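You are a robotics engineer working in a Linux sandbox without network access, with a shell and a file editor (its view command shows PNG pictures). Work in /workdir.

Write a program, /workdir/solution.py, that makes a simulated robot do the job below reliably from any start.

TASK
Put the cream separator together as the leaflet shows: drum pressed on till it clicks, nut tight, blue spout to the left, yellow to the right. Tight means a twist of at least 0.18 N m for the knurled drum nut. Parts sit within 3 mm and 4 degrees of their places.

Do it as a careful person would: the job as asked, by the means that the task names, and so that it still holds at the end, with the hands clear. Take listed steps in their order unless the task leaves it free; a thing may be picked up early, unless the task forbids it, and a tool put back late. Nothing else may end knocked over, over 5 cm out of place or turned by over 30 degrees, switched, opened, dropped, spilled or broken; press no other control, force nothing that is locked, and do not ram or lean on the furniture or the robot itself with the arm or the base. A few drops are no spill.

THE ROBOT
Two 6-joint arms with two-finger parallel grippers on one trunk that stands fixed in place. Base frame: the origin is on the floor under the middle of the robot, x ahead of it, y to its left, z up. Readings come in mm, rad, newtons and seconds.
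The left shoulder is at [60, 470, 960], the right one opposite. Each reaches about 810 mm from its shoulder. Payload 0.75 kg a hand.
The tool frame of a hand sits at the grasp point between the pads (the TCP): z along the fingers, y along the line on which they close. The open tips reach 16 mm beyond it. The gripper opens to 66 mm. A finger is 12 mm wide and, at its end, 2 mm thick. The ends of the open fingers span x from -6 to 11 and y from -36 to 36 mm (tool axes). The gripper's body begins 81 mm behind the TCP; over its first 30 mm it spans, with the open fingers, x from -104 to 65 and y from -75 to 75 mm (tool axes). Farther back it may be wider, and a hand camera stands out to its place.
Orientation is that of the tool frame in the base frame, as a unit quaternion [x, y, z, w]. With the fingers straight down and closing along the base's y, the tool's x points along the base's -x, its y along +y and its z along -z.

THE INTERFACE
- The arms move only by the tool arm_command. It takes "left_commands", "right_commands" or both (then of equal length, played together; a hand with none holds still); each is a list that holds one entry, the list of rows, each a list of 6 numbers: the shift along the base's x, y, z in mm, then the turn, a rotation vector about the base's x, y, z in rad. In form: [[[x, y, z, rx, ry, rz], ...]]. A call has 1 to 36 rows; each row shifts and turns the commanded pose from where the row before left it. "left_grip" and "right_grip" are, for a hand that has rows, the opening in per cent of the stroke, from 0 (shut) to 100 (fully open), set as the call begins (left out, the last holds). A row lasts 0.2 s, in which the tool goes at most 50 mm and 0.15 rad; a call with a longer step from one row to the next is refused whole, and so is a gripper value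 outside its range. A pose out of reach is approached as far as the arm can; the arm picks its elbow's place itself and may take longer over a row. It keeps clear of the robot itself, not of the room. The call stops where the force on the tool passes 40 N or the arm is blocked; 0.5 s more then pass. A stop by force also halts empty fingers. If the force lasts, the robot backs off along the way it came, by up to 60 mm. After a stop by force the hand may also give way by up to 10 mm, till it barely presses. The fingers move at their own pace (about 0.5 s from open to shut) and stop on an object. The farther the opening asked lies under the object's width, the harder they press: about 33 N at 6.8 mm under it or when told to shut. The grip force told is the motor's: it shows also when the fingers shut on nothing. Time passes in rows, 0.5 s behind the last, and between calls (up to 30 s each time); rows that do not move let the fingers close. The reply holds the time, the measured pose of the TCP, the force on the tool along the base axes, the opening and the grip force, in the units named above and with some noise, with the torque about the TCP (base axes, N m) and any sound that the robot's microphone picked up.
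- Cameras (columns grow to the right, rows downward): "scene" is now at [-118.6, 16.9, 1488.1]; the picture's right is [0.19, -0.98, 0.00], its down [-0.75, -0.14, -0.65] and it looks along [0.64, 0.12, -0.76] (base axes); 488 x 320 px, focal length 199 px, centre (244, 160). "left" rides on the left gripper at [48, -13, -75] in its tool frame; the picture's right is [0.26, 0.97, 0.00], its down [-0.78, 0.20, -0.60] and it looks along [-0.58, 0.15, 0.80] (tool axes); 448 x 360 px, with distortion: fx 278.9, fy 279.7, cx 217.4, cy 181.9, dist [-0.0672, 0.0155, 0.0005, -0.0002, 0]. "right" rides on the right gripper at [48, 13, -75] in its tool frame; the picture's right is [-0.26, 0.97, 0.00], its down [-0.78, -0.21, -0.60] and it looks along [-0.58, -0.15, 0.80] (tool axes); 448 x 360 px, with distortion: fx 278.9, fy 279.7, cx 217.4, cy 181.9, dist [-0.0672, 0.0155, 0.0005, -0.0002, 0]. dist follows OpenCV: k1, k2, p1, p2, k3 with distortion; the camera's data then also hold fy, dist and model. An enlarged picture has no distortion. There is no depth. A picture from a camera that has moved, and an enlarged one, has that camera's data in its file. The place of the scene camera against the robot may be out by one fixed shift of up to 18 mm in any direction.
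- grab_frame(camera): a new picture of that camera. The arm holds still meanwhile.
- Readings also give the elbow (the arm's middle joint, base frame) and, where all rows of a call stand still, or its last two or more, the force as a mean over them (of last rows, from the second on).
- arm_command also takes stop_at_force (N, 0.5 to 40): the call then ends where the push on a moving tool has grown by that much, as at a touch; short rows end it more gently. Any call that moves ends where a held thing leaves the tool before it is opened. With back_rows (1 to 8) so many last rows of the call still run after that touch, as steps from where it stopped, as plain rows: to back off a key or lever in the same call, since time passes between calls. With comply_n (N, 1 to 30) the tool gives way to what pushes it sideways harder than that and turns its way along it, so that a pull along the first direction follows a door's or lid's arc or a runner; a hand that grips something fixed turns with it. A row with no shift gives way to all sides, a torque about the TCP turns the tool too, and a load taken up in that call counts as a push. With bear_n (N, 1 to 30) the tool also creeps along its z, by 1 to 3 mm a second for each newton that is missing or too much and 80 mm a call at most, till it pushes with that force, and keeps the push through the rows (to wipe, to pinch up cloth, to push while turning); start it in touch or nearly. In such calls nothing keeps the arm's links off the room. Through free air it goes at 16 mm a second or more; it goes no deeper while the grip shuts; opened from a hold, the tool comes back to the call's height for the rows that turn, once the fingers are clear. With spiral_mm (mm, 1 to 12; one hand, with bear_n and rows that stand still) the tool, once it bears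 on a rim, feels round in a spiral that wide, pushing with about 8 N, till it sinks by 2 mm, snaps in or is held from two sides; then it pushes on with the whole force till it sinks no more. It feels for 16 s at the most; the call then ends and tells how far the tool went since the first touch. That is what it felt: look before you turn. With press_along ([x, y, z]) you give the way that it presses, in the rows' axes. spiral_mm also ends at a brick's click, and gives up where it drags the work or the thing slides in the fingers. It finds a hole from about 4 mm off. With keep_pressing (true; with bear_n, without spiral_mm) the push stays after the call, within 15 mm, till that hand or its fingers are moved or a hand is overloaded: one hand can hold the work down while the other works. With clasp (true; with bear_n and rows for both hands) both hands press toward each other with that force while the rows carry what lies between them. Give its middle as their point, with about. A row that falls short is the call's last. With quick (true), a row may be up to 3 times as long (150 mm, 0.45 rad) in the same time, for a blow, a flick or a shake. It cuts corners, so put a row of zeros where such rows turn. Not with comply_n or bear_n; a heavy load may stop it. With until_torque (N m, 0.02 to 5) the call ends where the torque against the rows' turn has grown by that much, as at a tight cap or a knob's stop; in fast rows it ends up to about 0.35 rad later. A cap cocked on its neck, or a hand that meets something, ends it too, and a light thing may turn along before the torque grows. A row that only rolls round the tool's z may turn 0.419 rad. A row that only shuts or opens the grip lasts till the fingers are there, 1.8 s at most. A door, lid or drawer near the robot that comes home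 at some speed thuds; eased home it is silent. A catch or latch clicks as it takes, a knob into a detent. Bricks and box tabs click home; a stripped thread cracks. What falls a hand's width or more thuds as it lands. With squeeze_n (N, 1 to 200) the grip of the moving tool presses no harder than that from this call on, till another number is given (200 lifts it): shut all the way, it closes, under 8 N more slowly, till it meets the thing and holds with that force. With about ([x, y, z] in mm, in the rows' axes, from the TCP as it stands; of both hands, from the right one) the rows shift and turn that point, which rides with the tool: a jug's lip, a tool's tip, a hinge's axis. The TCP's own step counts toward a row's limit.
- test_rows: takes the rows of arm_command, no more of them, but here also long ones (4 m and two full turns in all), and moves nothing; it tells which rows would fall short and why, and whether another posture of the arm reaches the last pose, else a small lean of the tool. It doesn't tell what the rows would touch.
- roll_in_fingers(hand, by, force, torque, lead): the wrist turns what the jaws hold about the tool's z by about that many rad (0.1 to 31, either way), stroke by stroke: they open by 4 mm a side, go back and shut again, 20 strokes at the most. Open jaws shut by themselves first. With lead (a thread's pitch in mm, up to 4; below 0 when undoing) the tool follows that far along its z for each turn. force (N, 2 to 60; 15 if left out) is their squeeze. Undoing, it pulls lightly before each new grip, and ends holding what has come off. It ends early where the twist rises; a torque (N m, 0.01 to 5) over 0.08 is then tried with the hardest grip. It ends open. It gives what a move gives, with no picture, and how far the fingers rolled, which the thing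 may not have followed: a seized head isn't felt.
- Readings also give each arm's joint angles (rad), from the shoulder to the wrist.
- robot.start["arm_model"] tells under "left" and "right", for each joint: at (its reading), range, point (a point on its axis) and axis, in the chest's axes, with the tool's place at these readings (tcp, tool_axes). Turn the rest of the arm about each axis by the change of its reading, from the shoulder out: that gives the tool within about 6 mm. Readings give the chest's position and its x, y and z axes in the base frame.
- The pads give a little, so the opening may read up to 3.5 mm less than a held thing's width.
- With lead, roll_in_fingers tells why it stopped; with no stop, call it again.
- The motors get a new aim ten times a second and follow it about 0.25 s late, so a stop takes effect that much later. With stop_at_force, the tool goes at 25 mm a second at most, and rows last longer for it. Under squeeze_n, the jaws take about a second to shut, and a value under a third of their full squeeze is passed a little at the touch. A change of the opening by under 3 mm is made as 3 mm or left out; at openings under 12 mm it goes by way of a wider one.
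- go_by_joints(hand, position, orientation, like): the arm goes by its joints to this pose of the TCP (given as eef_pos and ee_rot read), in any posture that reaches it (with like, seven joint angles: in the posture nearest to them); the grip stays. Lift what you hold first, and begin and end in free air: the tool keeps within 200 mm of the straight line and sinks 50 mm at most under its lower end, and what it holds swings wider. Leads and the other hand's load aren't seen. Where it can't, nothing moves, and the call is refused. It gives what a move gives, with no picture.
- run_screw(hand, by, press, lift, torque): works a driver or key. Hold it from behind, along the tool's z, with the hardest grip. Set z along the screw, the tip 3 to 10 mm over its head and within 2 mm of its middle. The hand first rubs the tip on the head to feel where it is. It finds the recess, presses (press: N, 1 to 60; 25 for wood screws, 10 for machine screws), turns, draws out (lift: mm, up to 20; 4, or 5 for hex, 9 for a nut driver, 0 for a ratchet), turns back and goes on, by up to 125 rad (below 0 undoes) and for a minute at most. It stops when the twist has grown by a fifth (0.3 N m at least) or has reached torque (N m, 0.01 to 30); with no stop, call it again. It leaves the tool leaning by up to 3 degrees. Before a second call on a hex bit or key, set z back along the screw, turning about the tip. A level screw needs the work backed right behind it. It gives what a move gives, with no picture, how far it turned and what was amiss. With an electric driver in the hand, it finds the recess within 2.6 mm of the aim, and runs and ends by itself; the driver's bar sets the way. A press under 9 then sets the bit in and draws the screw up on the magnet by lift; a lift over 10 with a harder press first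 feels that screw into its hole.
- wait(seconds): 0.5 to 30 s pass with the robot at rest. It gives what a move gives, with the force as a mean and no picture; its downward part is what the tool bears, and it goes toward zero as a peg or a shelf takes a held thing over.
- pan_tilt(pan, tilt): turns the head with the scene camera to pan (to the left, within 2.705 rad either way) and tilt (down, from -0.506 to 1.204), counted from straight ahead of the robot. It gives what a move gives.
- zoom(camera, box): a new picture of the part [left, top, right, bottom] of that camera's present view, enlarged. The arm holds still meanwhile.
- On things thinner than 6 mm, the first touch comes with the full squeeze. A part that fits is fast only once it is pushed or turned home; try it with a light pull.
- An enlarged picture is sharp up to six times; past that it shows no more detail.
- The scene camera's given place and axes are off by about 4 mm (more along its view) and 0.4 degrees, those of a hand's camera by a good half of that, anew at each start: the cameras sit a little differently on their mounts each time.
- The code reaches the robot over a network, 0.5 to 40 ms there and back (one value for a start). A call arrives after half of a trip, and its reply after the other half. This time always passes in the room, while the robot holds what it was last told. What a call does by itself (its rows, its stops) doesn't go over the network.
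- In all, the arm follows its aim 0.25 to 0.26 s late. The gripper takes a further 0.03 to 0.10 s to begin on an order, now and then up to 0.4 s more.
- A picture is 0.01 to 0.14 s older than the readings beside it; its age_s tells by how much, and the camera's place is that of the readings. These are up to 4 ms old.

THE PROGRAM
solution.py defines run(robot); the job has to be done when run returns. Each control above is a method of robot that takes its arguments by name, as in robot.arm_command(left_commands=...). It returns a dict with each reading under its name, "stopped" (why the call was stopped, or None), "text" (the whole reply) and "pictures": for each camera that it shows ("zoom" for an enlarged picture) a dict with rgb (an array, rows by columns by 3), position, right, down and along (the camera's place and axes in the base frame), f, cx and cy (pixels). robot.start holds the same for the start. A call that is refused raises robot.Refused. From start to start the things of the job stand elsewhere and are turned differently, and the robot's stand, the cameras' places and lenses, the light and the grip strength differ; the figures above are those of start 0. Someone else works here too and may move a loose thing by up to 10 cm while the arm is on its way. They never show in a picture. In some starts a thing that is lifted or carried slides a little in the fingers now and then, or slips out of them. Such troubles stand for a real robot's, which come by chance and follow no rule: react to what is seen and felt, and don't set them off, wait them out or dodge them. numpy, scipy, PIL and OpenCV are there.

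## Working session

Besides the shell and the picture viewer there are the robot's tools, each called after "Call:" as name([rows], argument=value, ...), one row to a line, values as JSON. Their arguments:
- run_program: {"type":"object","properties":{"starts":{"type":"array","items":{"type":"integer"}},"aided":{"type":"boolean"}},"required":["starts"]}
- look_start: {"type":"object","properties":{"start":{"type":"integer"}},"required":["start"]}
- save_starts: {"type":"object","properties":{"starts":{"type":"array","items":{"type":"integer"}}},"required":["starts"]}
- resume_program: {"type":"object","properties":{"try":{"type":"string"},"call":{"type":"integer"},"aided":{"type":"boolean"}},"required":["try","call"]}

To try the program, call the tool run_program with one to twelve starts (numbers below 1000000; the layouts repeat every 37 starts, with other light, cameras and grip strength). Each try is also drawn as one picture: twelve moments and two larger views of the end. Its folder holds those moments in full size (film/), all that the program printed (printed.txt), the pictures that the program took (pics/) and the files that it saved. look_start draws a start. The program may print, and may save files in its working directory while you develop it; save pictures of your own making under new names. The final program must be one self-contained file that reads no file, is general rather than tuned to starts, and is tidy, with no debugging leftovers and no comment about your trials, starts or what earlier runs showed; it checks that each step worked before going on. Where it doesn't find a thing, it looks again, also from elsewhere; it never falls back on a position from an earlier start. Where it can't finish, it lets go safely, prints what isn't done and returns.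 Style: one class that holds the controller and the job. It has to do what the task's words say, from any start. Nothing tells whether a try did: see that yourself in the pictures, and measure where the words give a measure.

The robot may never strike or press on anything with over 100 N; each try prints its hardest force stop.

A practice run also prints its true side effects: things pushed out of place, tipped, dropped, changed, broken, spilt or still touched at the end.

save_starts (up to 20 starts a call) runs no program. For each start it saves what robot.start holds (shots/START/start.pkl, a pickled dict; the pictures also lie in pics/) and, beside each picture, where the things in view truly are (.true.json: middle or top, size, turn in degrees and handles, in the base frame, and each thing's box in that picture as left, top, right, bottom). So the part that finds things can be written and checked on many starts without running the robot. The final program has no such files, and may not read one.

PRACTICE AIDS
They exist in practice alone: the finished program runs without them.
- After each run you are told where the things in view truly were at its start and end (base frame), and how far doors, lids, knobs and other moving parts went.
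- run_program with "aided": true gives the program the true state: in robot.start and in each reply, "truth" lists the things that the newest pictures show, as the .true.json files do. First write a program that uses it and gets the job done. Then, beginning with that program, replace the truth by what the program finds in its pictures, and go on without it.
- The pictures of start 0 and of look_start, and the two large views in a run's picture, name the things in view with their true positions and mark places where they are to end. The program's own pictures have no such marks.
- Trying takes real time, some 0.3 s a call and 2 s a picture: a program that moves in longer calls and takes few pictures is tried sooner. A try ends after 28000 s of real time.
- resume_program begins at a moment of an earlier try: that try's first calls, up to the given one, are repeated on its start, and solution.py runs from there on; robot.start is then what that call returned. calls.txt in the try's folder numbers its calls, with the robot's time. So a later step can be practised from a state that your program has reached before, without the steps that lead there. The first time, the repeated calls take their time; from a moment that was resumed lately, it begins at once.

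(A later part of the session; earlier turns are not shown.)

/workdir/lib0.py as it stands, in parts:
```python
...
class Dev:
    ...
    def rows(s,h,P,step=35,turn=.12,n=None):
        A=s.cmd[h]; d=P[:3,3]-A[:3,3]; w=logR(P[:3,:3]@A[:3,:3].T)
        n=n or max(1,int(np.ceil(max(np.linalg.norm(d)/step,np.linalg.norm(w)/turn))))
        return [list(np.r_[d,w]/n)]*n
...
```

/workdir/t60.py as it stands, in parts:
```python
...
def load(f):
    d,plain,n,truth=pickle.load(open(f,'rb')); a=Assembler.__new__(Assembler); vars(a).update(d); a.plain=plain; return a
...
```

Call:
run_program(starts=[300,301,302,303,304,305,306,307,308,309,310,311], aided=false)

```text
start 300: the program ran to its end; ended at 1060 s after 1005 calls; force stops 0; side effects: none; picture: runs/051_start300/film.png
truly, at the start (base frame, mm): dividing cone middle [350.0, -62.0, 775.0], turned -90.0 degrees; drum cover middle [350.0, -148.0, 780.0], turned -90.0 degrees; skim milk spout middle [555.0, -265.0, 774.0], turned 0.0 degrees; cream spout middle [362.0, -320.0, 774.0], turned 50.0 degrees; float chamber middle [370.0, 147.0, 779.0], turned -90.0 degrees; milk float middle [289.0, 251.0, 767.0], turned -73.0 degrees; separator bowl middle [530.0, 273.0, 800.0], turned -90.0 degrees; milk stopper middle [646.0, 65.0, 802.0], turned -138.0 degrees; separator drum middle [350.0, 25.0, 792.0], turned -90.0 degrees; knurled drum nut middle [438.0, -135.0, 764.0], turned 93.0 degrees; separator motor middle [515.0, -25.0, 820.0], turned -90.0 degrees; dairy board middle [465.0, -25.0, 764.0], turned -90.0 degrees
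truly, at the end (base frame, mm): skim milk spout middle [516.0, 12.0, 886.0], turned 180.0 degrees; cream spout middle [516.0, -61.0, 912.0], turned 1.0 degrees; float chamber middle [516.0, -27.0, 943.0], turned -130.0 degrees; separator bowl middle [516.0, -27.0, 1000.0], turned -20.0 degrees; milk stopper middle [515.0, -28.0, 1018.0], turned -91.0 degrees; scrap tray middle [435.0, 645.0, 764.0], turned -90.0 degrees; brass thumb nut middle [340.0, 780.0, 758.0], turned -90.0 degrees
The separator is put together. The nut held 0.36 N m, and the stacked parts are seen within 1.3 mm and 0.8 degrees of their places.

start 301: the program ran to its end; ended at 1387 s after 1255 calls; force stops 0; side effects: none; picture: runs/051_start301/film.png
truly, at the start (base frame, mm): dividing cone middle [400.0, -162.0, 775.0], turned -90.0 degrees; drum cover middle [363.0, -247.0, 780.0], turned -135.0 degrees; skim milk spout middle [605.0, -365.0, 774.0], turned 0.0 degrees; cream spout middle [422.0, -440.0, 774.0], turned 133.0 degrees; float chamber middle [373.0, 84.0, 779.0], turned 149.0 degrees; milk float middle [421.0, 237.0, 769.0], turned 118.0 degrees; separator bowl middle [580.0, 173.0, 800.0], turned -90.0 degrees; milk stopper middle [672.0, 0.0, 810.0], turned -107.0 degrees; separator drum middle [378.0, -65.0, 792.0], turned 26.0 degrees; knurled drum nut middle [490.0, -250.0, 764.0], turned -90.0 degrees; separator motor middle [565.0, -125.0, 820.0], turned -90.0 degrees; dairy board middle [515.0, -125.0, 764.0], turned -90.0 degrees
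truly, at the end (base frame, mm): skim milk spout middle [566.0, -86.0, 886.0], turned -180.0 degrees; cream spout middle [566.0, -160.0, 912.0], turned -1.0 degrees; float chamber middle [567.0, -127.0, 943.0], turned 116.0 degrees; separator bowl middle [566.0, -127.0, 1000.0], turned -101.0 degrees; milk stopper middle [566.0, -126.0, 1018.0], turned 88.0 degrees; brass thumb nut middle [390.0, 680.0, 758.0], turned -90.0 degrees; scrap tray middle [485.0, 545.0, 764.0], turned -90.0 degrees; roller guard middle [390.0, 768.0, 754.0], turned -90.0 degrees
The separator is put together. The nut held 0.36 N m, and the stacked parts are seen within 1.7 mm and 1.5 degrees of their places.

start 302: the program ran to its end; ended at 1195 s after 1102 calls; force stops 0; side effects: none; picture: runs/051_start302/film.png
truly, at the start (base frame, mm): dividing cone middle [378.0, -103.0, 775.0], turned -45.0 degrees; drum cover middle [418.0, -211.0, 780.0], turned -139.0 degrees; skim milk spout middle [605.0, -315.0, 774.0], turned 0.0 degrees; cream spout middle [440.0, -362.0, 774.0], turned 180.0 degrees; float chamber middle [388.0, 145.0, 779.0], turned 16.0 degrees; milk float middle [470.0, 269.0, 769.0], turned 169.0 degrees; separator bowl middle [643.0, 236.0, 800.0], turned 79.0 degrees; milk stopper middle [675.0, 61.0, 810.0], turned 139.0 degrees; separator drum middle [377.0, -18.0, 792.0], turned 96.0 degrees; knurled drum nut middle [490.0, -200.0, 764.0], turned -90.0 degrees; separator motor middle [565.0, -75.0, 820.0], turned -90.0 degrees; dairy board middle [515.0, -75.0, 764.0], turned -90.0 degrees
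truly, at the end (base frame, mm): skim milk spout middle [568.0, -35.0, 886.0], turned 178.0 degrees; cream spout middle [566.0, -109.0, 912.0], turned 0.0 degrees; float chamber middle [565.0, -75.0, 943.0], turned -19.0 degrees; separator bowl middle [565.0, -74.0, 1000.0], turned -1.0 degrees; milk stopper middle [565.0, -74.0, 1018.0], turned 90.0 degrees; scrap tray middle [485.0, 595.0, 764.0], turned -90.0 degrees; brass thumb nut middle [390.0, 730.0, 758.0], turned -90.0 degrees
The separator is put together. The nut held 0.39 N m, and the stacked parts are seen within 1.5 mm and 1.9 degrees of their places.

start 303: the program ran to its end; ended at 1337 s after 1253 calls; force stops 0; side effects: none; picture: runs/051_start303/film.png
truly, at the start (base frame, mm): dividing cone middle [392.0, -173.0, 775.0], turned 88.0 degrees; drum cover middle [400.0, -248.0, 780.0], turned -90.0 degrees; skim milk spout middle [605.0, -365.0, 774.0], turned 0.0 degrees; cream spout middle [409.0, -394.0, 774.0], turned 102.0 degrees; float chamber middle [410.0, 72.0, 779.0], turned 85.0 degrees; milk float middle [441.0, 245.0, 769.0], turned 87.0 degrees; separator bowl middle [580.0, 173.0, 800.0], turned -90.0 degrees; milk stopper middle [597.0, -11.0, 810.0], turned -38.0 degrees; separator drum middle [339.0, -73.0, 791.0], turned 113.0 degrees; knurled drum nut middle [490.0, -250.0, 764.0], turned -90.0 degrees; separator motor middle [565.0, -125.0, 820.0], turned -90.0 degrees; dairy board middle [515.0, -125.0, 764.0], turned -90.0 degrees
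truly, at the end (base frame, mm): skim milk spout middle [566.0, -84.0, 886.0], turned 179.0 degrees; cream spout middle [565.0, -157.0, 912.0], turned 1.0 degrees; float chamber middle [565.0, -124.0, 943.0], turned 65.0 degrees; separator bowl middle [565.0, -125.0, 1000.0], turned -86.0 degrees; milk stopper middle [564.0, -124.0, 1018.0], turned -91.0 degrees; brass thumb nut middle [390.0, 680.0, 758.0], turned -90.0 degrees; scrap tray middle [485.0, 545.0, 764.0], turned -90.0 degrees; roller guard middle [390.0, 768.0, 754.0], turned -90.0 degrees
The separator is put together. The nut held 0.28 N m, and the stacked parts are seen within 1.9 mm and 0.6 degrees of their places.

start 304: the program ran to its end; ended at 1134 s after 1027 calls; force stops 0; side effects: none; picture: runs/051_start304/film.png
truly, at the start (base frame, mm): dividing cone middle [350.0, -62.0, 775.0], turned -90.0 degrees; drum cover middle [347.0, -165.0, 780.0], turned -110.0 degrees; skim milk spout middle [540.0, -271.0, 774.0], turned -1.0 degrees; cream spout middle [362.0, -338.0, 774.0], turned -26.0 degrees; float chamber middle [337.0, 185.0, 779.0], turned 139.0 degrees; milk float middle [383.0, 327.0, 769.0], turned -48.0 degrees; separator bowl middle [530.0, 273.0, 800.0], turned -90.0 degrees; milk stopper middle [570.0, 96.0, 810.0], turned -22.0 degrees; separator drum middle [347.0, 41.0, 792.0], turned 10.0 degrees; knurled drum nut middle [504.0, -136.0, 764.0], turned 82.0 degrees; separator motor middle [515.0, -25.0, 820.0], turned -90.0 degrees; dairy board middle [465.0, -25.0, 764.0], turned -90.0 degrees
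truly, at the end (base frame, mm): skim milk spout middle [514.0, 13.0, 886.0], turned 180.0 degrees; cream spout middle [514.0, -60.0, 912.0], turned 0.0 degrees; float chamber middle [514.0, -26.0, 943.0], turned 127.0 degrees; separator bowl middle [513.0, -26.0, 1000.0], turned -19.0 degrees; milk stopper middle [514.0, -26.0, 1018.0], turned 90.0 degrees; scrap tray middle [435.0, 645.0, 764.0], turned -90.0 degrees; brass thumb nut middle [340.0, 780.0, 758.0], turned -90.0 degrees
The separator is put together. The nut held 0.30 N m, and the stacked parts are seen within 1.5 mm and 0.4 degrees of their places.

start 305: the program ran to its end; ended at 1104 s after 1008 calls; force stops 0; side effects: none; picture: runs/051_start305/film.png
truly, at the start (base frame, mm): dividing cone middle [284.0, -60.0, 772.0], turned -18.0 degrees; drum cover middle [381.0, -154.0, 780.0], turned -106.0 degrees; skim milk spout middle [553.0, -310.0, 774.0], turned -1.0 degrees; cream spout middle [365.0, -312.0, 774.0], turned 179.0 degrees; float chamber middle [370.0, 147.0, 779.0], turned -90.0 degrees; milk float middle [290.0, 296.0, 767.0], turned -52.0 degrees; separator bowl middle [530.0, 273.0, 800.0], turned -90.0 degrees; milk stopper middle [578.0, 142.0, 810.0], turned -56.0 degrees; separator drum middle [350.0, 25.0, 792.0], turned -90.0 degrees; knurled drum nut middle [447.0, -138.0, 764.0], turned 100.0 degrees; separator motor middle [515.0, -25.0, 820.0], turned -90.0 degrees; dairy board middle [465.0, -25.0, 764.0], turned -90.0 degrees
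truly, at the end (base frame, mm): skim milk spout middle [515.0, 14.0, 886.0], turned 180.0 degrees; cream spout middle [514.0, -59.0, 912.0], turned 0.0 degrees; float chamber middle [515.0, -26.0, 943.0], turned -130.0 degrees; separator bowl middle [514.0, -25.0, 1000.0], turned -60.0 degrees; milk stopper middle [514.0, -25.0, 1018.0], turned -91.0 degrees; scrap tray middle [435.0, 645.0, 764.0], turned -90.0 degrees; brass thumb nut middle [340.0, 780.0, 758.0], turned -90.0 degrees
The separator is put together. The nut held 0.36 N m, and the stacked parts are seen within 2.0 mm and 0.7 degrees of their places.

start 306: the program ran to its end; ended at 1323 s after 1284 calls; force stops 0; side effects: none; picture: runs/051_start306/film.png
truly, at the start (base frame, mm): dividing cone middle [350.0, -62.0, 775.0], turned -90.0 degrees; drum cover middle [374.0, -140.0, 780.0], turned -171.0 degrees; skim milk spout middle [555.0, -265.0, 774.0], turned 0.0 degrees; cream spout middle [390.0, -312.0, 774.0], turned 180.0 degrees; float chamber middle [329.0, 162.0, 779.0], turned -85.0 degrees; milk float middle [340.0, 367.0, 769.0], turned -27.0 degrees; separator bowl middle [530.0, 273.0, 800.0], turned -90.0 degrees; milk stopper middle [579.0, -132.0, 810.0], turned -154.0 degrees; separator drum middle [301.0, 25.0, 792.0], turned 102.0 degrees; knurled drum nut middle [450.0, -173.0, 764.0], turned -157.0 degrees; separator motor middle [515.0, -25.0, 820.0], turned -90.0 degrees; dairy board middle [465.0, -25.0, 764.0], turned -90.0 degrees
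truly, at the end (base frame, mm): skim milk spout middle [516.0, 14.0, 886.0], turned 180.0 degrees; cream spout middle [517.0, -59.0, 912.0], turned 2.0 degrees; float chamber middle [516.0, -27.0, 943.0], turned -96.0 degrees; separator bowl middle [517.0, -26.0, 1000.0], turned 161.0 degrees; milk stopper middle [516.0, -26.0, 1018.0], turned 90.0 degrees; scrap tray middle [435.0, 645.0, 764.0], turned -90.0 degrees; brass thumb nut middle [340.0, 780.0, 758.0], turned -90.0 degrees
The separator is put together. The nut held 0.33 N m, and the stacked parts are seen within 1.9 mm and 2.4 degrees of their places.

start 307: the program ran to its end; ended at 1119 s after 1066 calls; force stops 0; side effects: none; picture: runs/051_start307/film.png
truly, at the start (base frame, mm): dividing cone middle [350.0, -62.0, 775.0], turned -90.0 degrees; drum cover middle [326.0, -159.0, 780.0], turned 119.0 degrees; skim milk spout middle [555.0, -265.0, 774.0], turned 0.0 degrees; cream spout middle [371.0, -291.0, 774.0], turned -89.0 degrees; float chamber middle [370.0, 147.0, 779.0], turned -90.0 degrees; milk float middle [291.0, 283.0, 767.0], turned -103.0 degrees; separator bowl middle [530.0, 273.0, 800.0], turned -90.0 degrees; milk stopper middle [602.0, 89.0, 810.0], turned 44.0 degrees; separator drum middle [350.0, 25.0, 792.0], turned -90.0 degrees; knurled drum nut middle [440.0, -150.0, 764.0], turned -90.0 degrees; separator motor middle [515.0, -25.0, 820.0], turned -90.0 degrees; dairy board middle [465.0, -25.0, 764.0], turned -90.0 degrees
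truly, at the end (base frame, mm): skim milk spout middle [514.0, 13.0, 886.0], turned 180.0 degrees; cream spout middle [514.0, -60.0, 912.0], turned 0.0 degrees; float chamber middle [515.0, -28.0, 943.0], turned -110.0 degrees; separator bowl middle [514.0, -28.0, 1000.0], turned -51.0 degrees; milk stopper middle [514.0, -28.0, 1018.0], turned 89.0 degrees; scrap tray middle [435.0, 645.0, 764.0], turned -90.0 degrees; brass thumb nut middle [340.0, 780.0, 758.0], turned -90.0 degrees
The separator is put together. The nut held 0.32 N m, and the stacked parts are seen within 1.9 mm and 0.6 degrees of their places.

start 308: the program ran to its end; ended at 1139 s after 1021 calls; force stops 0; side effects: none; picture: runs/051_start308/film.png
truly, at the start (base frame, mm): dividing cone middle [364.0, -125.0, 775.0], turned -97.0 degrees; drum cover middle [492.0, 123.0, 780.0], turned 102.0 degrees; skim milk spout middle [555.0, -265.0, 774.0], turned 0.0 degrees; cream spout middle [356.0, -306.0, 774.0], turned 23.0 degrees; float chamber middle [370.0, 147.0, 779.0], turned -90.0 degrees; milk float middle [364.0, 330.0, 769.0], turned -17.0 degrees; separator bowl middle [530.0, 273.0, 800.0], turned -90.0 degrees; milk stopper middle [570.0, 94.0, 810.0], turned 56.0 degrees; separator drum middle [321.0, 17.0, 792.0], turned 16.0 degrees; knurled drum nut middle [440.0, -150.0, 764.0], turned -90.0 degrees; separator motor middle [515.0, -25.0, 820.0], turned -90.0 degrees; dairy board middle [465.0, -25.0, 764.0], turned -90.0 degrees
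truly, at the end (base frame, mm): skim milk spout middle [516.0, 13.0, 886.0], turned -180.0 degrees; cream spout middle [515.0, -60.0, 912.0], turned 0.0 degrees; float chamber middle [515.0, -27.0, 943.0], turned -131.0 degrees; separator bowl middle [516.0, -27.0, 1000.0], turned -31.0 degrees; milk stopper middle [516.0, -27.0, 1018.0], turned 90.0 degrees; scrap tray middle [435.0, 645.0, 764.0], turned -90.0 degrees; brass thumb nut middle [340.0, 780.0, 758.0], turned -90.0 degrees
The separator is put together. The nut held 0.30 N m, and the stacked parts are seen within 1.0 mm and 0.5 degrees of their places.

start 309: the program ran to its end; ended at 1256 s after 1181 calls; force stops 0; side effects: none; picture: runs/051_start309/film.png
truly, at the start (base frame, mm): dividing cone middle [350.0, -62.0, 775.0], turned -90.0 degrees; drum cover middle [373.0, -180.0, 780.0], turned 39.0 degrees; skim milk spout middle [555.0, -265.0, 774.0], turned 0.0 degrees; cream spout middle [350.0, -352.0, 774.0], turned -34.0 degrees; float chamber middle [370.0, 147.0, 779.0], turned -90.0 degrees; milk float middle [474.0, 128.0, 769.0], turned -157.0 degrees; separator bowl middle [582.0, 278.0, 800.0], turned -4.0 degrees; milk stopper middle [554.0, 91.0, 810.0], turned -157.0 degrees; separator drum middle [310.0, 30.0, 792.0], turned 45.0 degrees; knurled drum nut middle [456.0, -135.0, 764.0], turned -49.0 degrees; separator motor middle [515.0, -25.0, 820.0], turned -90.0 degrees; dairy board middle [465.0, -25.0, 764.0], turned -90.0 degrees
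truly, at the end (base frame, mm): skim milk spout middle [515.0, 14.0, 886.0], turned -180.0 degrees; cream spout middle [516.0, -59.0, 912.0], turned 0.0 degrees; float chamber middle [516.0, -26.0, 943.0], turned -94.0 degrees; separator bowl middle [516.0, -25.0, 1000.0], turned 13.0 degrees; milk stopper middle [516.0, -26.0, 1018.0], turned -90.0 degrees; scrap tray middle [435.0, 645.0, 764.0], turned -90.0 degrees; brass thumb nut middle [340.0, 780.0, 758.0], turned -90.0 degrees
The separator is put together. The nut held 0.31 N m, and the stacked parts are seen within 1.6 mm and 0.5 degrees of their places.

start 310: the program ran to its end; ended at 1247 s after 1116 calls; force stops 0; side effects: none; picture: runs/051_start310/film.png
truly, at the start (base frame, mm): dividing cone middle [350.0, -62.0, 775.0], turned -90.0 degrees; drum cover middle [332.0, -148.0, 780.0], turned -21.0 degrees; skim milk spout middle [555.0, -265.0, 774.0], turned 0.0 degrees; cream spout middle [387.0, -323.0, 774.0], turned -27.0 degrees; float chamber middle [370.0, 147.0, 779.0], turned -90.0 degrees; milk float middle [385.0, 289.0, 769.0], turned 160.0 degrees; separator bowl middle [637.0, 217.0, 799.0], turned -140.0 degrees; milk stopper middle [652.0, 38.0, 802.0], turned -167.0 degrees; separator drum middle [317.0, 15.0, 792.0], turned -176.0 degrees; knurled drum nut middle [412.0, -179.0, 764.0], turned -74.0 degrees; separator motor middle [515.0, -25.0, 820.0], turned -90.0 degrees; dairy board middle [465.0, -25.0, 764.0], turned -90.0 degrees
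truly, at the end (base frame, mm): skim milk spout middle [516.0, 15.0, 886.0], turned 180.0 degrees; cream spout middle [516.0, -59.0, 912.0], turned -1.0 degrees; float chamber middle [516.0, -27.0, 943.0], turned -111.0 degrees; separator bowl middle [516.0, -27.0, 1000.0], turned 169.0 degrees; milk stopper middle [515.0, -27.0, 1018.0], turned -91.0 degrees; scrap tray middle [435.0, 645.0, 764.0], turned -90.0 degrees; brass thumb nut middle [340.0, 780.0, 758.0], turned -90.0 degrees
The separator is put together. The nut held 0.29 N m, and the stacked parts are seen within 1.9 mm and 0.4 degrees of their places.

start 311: the program ran to its end; ended at 1129 s after 1064 calls; force stops 0; side effects: none; picture: runs/051_start311/film.png
truly, at the start (base frame, mm): dividing cone middle [339.0, -61.0, 775.0], turned 79.0 degrees; drum cover middle [350.0, -148.0, 780.0], turned -90.0 degrees; skim milk spout middle [555.0, -265.0, 774.0], turned 0.0 degrees; cream spout middle [390.0, -312.0, 774.0], turned 180.0 degrees; float chamber middle [337.0, 148.0, 779.0], turned 128.0 degrees; milk float middle [308.0, 350.0, 769.0], turned -22.0 degrees; separator bowl middle [576.0, 244.0, 800.0], turned -65.0 degrees; milk stopper middle [641.0, 48.0, 802.0], turned -10.0 degrees; separator drum middle [327.0, 15.0, 792.0], turned 174.0 degrees; knurled drum nut middle [440.0, -150.0, 764.0], turned -90.0 degrees; separator motor middle [515.0, -25.0, 820.0], turned -90.0 degrees; dairy board middle [465.0, -25.0, 764.0], turned -90.0 degrees
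truly, at the end (base frame, mm): skim milk spout middle [516.0, 12.0, 886.0], turned 180.0 degrees; cream spout middle [515.0, -61.0, 912.0], turned 0.0 degrees; float chamber middle [515.0, -27.0, 943.0], turned 106.0 degrees; separator bowl middle [516.0, -27.0, 1000.0], turned -47.0 degrees; milk stopper middle [515.0, -27.0, 1018.0], turned 90.0 degrees; scrap tray middle [435.0, 645.0, 764.0], turned -90.0 degrees; brass thumb nut middle [340.0, 780.0, 758.0], turned -90.0 degrees
The separator is put together. The nut held 0.57 N m, and the stacked parts are seen within 1.3 mm and 0.4 degrees of their places.
```

```bash
cd /workdir; cat runs/051_start300/pics/007_zoom.json | head -30; cat > t63.py <<'E'
import sys,glob,json,os,re,numpy as np,cv2
def strip(run,motor):
    js=sorted(glob.glob(run+'/pics/*_zoom.json'),key=lambda f:int(os.path.basename(f).split('_')[0])); J=[json.load(open(f)) for f in js]
    f0=J[0]['f']; p0=np.array(J[0]['position']); out=[]; i=0
    while i<len(J)-5:
        if all(abs(J[i+k]['f']-f0)<1e-3 and abs(J[i+k]['cx']-J[k]['cx'])<1e-3 and abs(J[i+k]['cy']-J[k]['cy'])<1e-3 for k in range(6)):
            T=[cv2.imread(js[i+k][:-5]+'.png') for k in range(6)]; im=np.vstack([np.hstack(T[:3]),np.hstack(T[3:])]); j=J[i]
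            d=np.r_[motor,930]-np.array(j['position']); z=d@j['along']; u=int(j['cx']+j['f']*(d@j['right'])/z); v=int(j['cy']+j['f']*(d@j['down'])/z)
            c=im[max(v-85,0):max(v-85,0)+150,u-62:u+62].copy(); cv2.putText(c,os.path.basename(js[i]).split('_')[0],(2,10),0,0.35,(0,255,255))
            if not out or np.abs(c.astype(int)-out[-1]).mean()>6: out.append(c)
            i+=6
        else: i+=1
    return out
batch=sys.argv[1]; rows=[]
for a in sys.argv[2:]:
    n,x,y=a.split(','); s=strip(f'runs/{batch}_start{n}',np.array([float(x),float(y)])); print(n,len(s))
    s=(s+[np.zeros_like(s[0])]*16)[:16]; r=np.hstack(s); cv2.putText(r,n,(60,145),0,0.5,(0,0,255),2); rows.append(r)
for k in range(0,len(rows),6): cv2.imwrite(f'/tmp/s{k//6}.png',np.vstack(rows[k:k+6]))
E
python t63.py 051 300,515,-25 301,565,-125 302,565,-75 303,565,-125 304,515,-25 305,515,-25 306,515,-25 307,515,-25 308,515,-25 309,515,-25 310,515,-25 311,515,-25
```

```text
{"position": [-117.4, 0.0, 1487.7], "right": [-0.0002, -1.0, 0.0], "down": [-0.7638, 0.0001, -0.6454], "along": [0.6454, -0.0001, -0.7638], "f": 797.2, "cx": 244.0, "cy": 360.0, "age_s": 0.025}300 12
301 15
302 16
303 16
304 13
305 15
306 14
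307 17
308 14
309 16
310 16
311 14
```

View /tmp/s0.png

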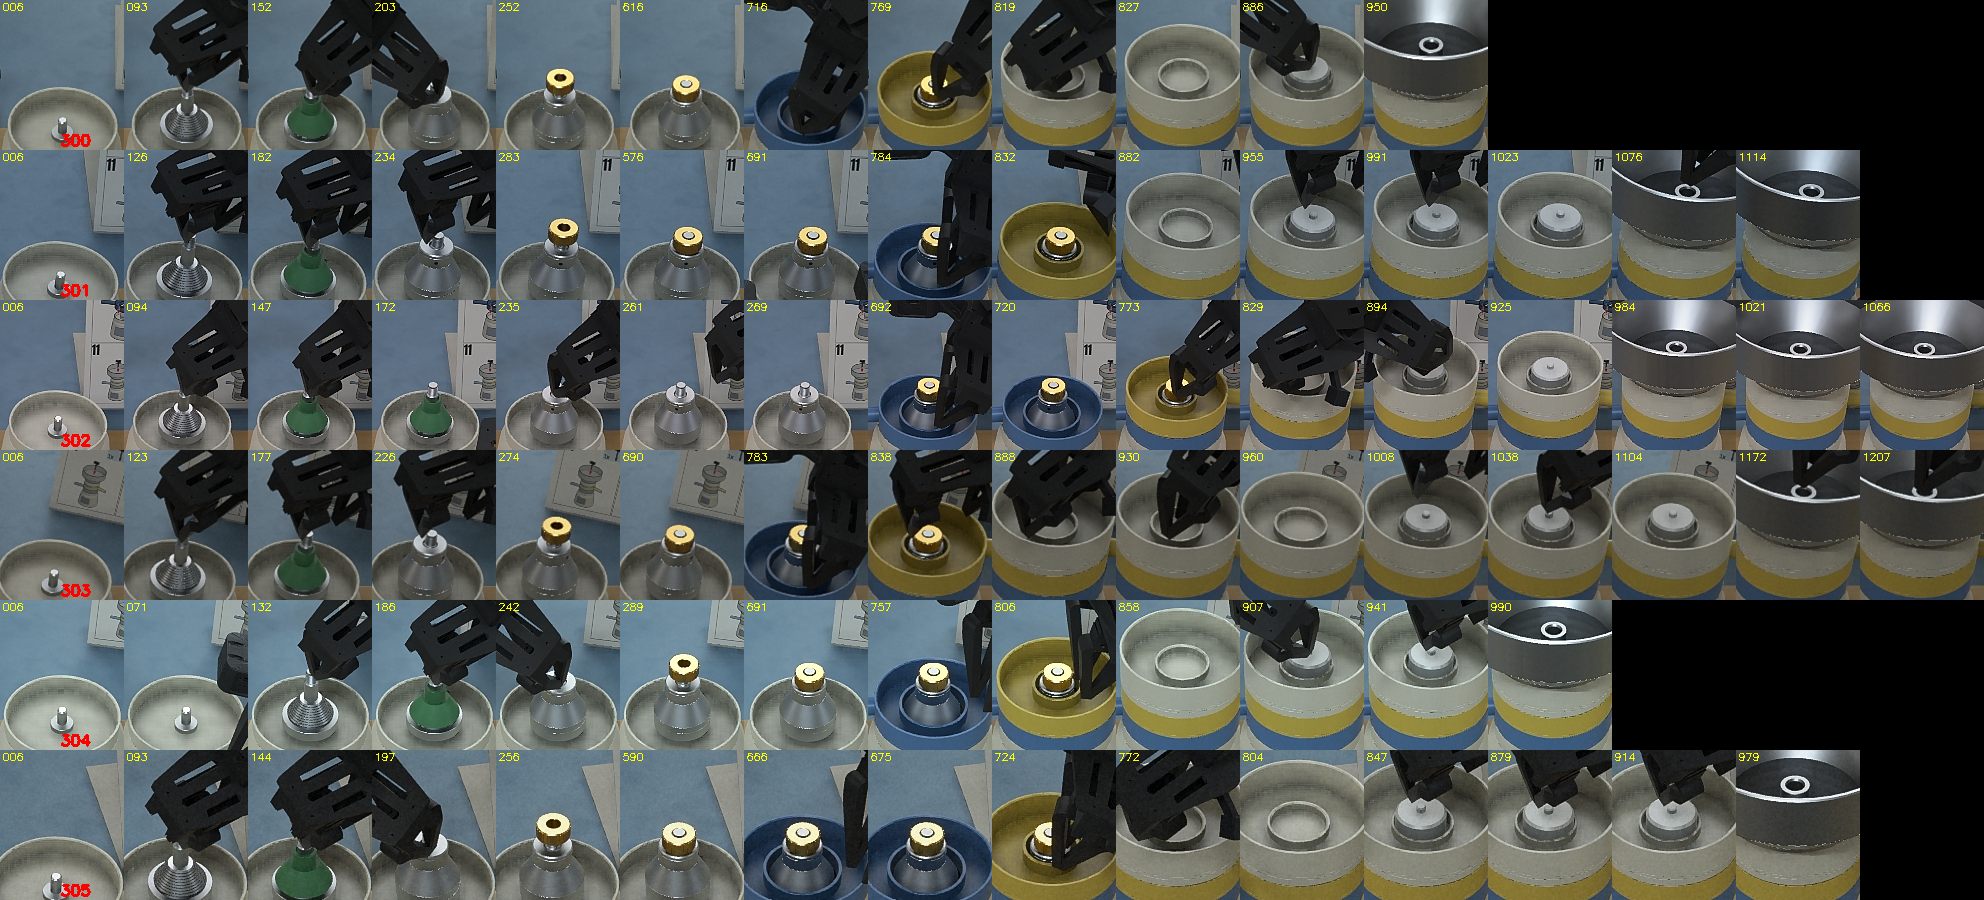

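View /tmp/s1.png

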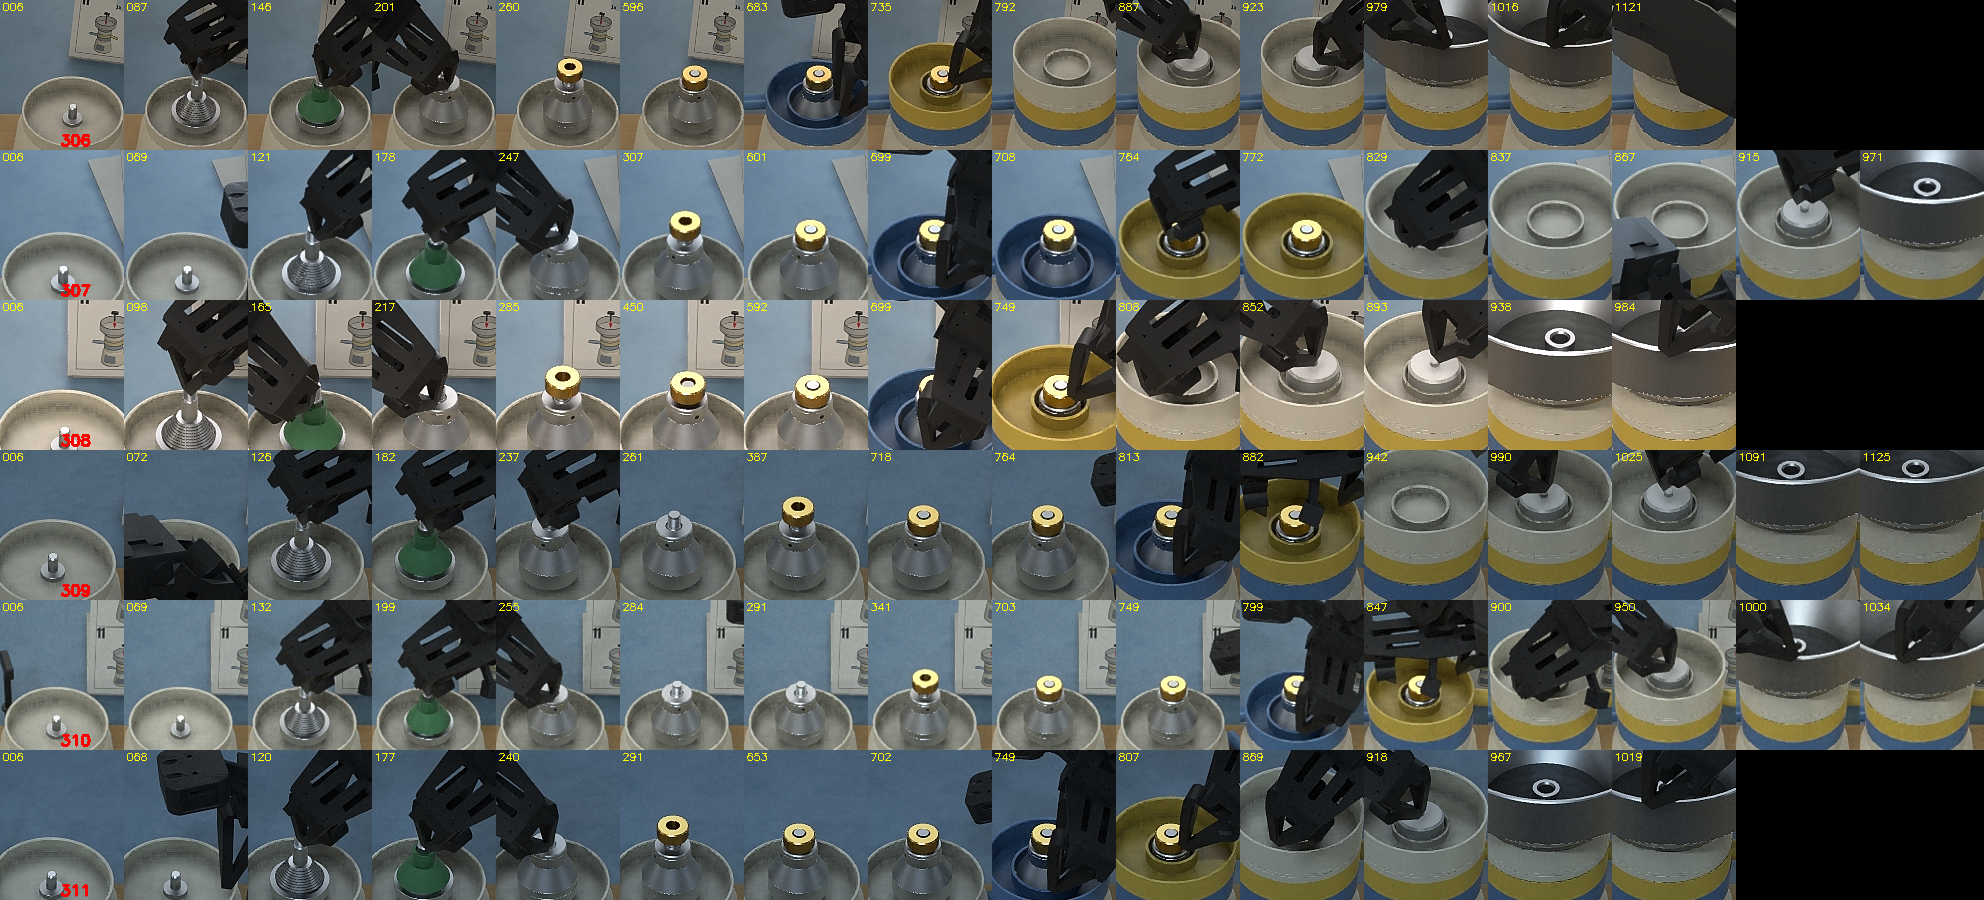

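```bash
cd /workdir; cat > t64.py <<'E'
import sys,glob,json,os,numpy as np,cv2
def overviews(run):
    js=sorted(glob.glob(run+'/pics/*_zoom.json'),key=lambda f:int(os.path.basename(f).split('_')[0])); J=[json.load(open(f)) for f in js]; out=[]; i=0
    while i<len(J)-5:
        if all(abs(J[i+k]['f']-J[0]['f'])<1e-3 and abs(J[i+k]['cx']-J[k]['cx'])<1e-3 and abs(J[i+k]['cy']-J[k]['cy'])<1e-3 for k in range(6)):
            out.append((int(os.path.basename(js[i]).split('_')[0]),js[i:i+6])); i+=6
        else: i+=1
    return out
def image(fs):
    T=[cv2.imread(f[:-5]+'.png') for f in fs]; return np.vstack([np.hstack(T[:3]),np.hstack(T[3:])])
if __name__=='__main__':
  for run in sorted(glob.glob(f'runs/{sys.argv[1]}_start*')):
    print(run,[n for n,_ in overviews(run)])
  ims=[]
  for run in sorted(glob.glob(f'runs/{sys.argv[1]}_start*')):
    im=cv2.imread(sorted(glob.glob(run+'/film/*.png'))[-1]); im=cv2.resize(im,(488,320),interpolation=cv2.INTER_AREA); cv2.putText(im,run[-3:],(5,310),0,0.7,(0,255,255),2); ims.append(im)
  cv2.imwrite('/tmp/a.png',np.vstack([np.hstack(ims[k:k+4]) for k in range(0,12,4)]))
E
python t64.py 051
```

```text
runs/051_start300 [6, 31, 37, 93, 152, 203, 252, 616, 623, 629, 661, 716, 769, 819, 827, 886, 950]
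runs/051_start301 [6, 31, 60, 68, 126, 182, 234, 283, 576, 650, 657, 691, 727, 784, 832, 882, 912, 955, 991, 1023, 1076, 1114]
runs/051_start302 [6, 30, 36, 94, 147, 172, 179, 235, 261, 269, 316, 596, 603, 609, 641, 692, 720, 727, 773, 829, 894, 925, 984, 1021, 1032, 1066]
runs/051_start303 [6, 30, 69, 123, 177, 226, 274, 690, 697, 703, 734, 783, 838, 888, 930, 960, 1008, 1038, 1072, 1104, 1172, 1207]
runs/051_start304 [6, 31, 71, 132, 186, 242, 289, 691, 698, 704, 757, 806, 858, 907, 941, 990]
runs/051_start305 [6, 31, 37, 93, 144, 197, 256, 590, 596, 603, 609, 666, 675, 724, 772, 804, 847, 879, 914, 979]
runs/051_start306 [6, 31, 37, 87, 146, 201, 260, 596, 603, 609, 619, 626, 683, 735, 792, 830, 887, 923, 979, 1016, 1121]
runs/051_start307 [6, 31, 69, 121, 178, 247, 307, 601, 608, 614, 620, 652, 699, 708, 764, 772, 829, 837, 867, 915, 971, 1027]
runs/051_start308 [6, 31, 37, 98, 165, 217, 285, 450, 592, 598, 605, 611, 644, 699, 749, 808, 852, 893, 938, 984]
runs/051_start309 [6, 31, 72, 126, 182, 237, 261, 269, 290, 298, 319, 326, 387, 718, 725, 731, 764, 813, 882, 942, 990, 1025, 1091, 1125]
runs/051_start310 [6, 31, 69, 132, 199, 255, 284, 291, 341, 703, 710, 716, 749, 799, 847, 900, 950, 1000, 1034]
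runs/051_start311 [6, 31, 68, 120, 177, 240, 291, 653, 659, 667, 673, 702, 749, 807, 869, 918, 967, 1019]
```

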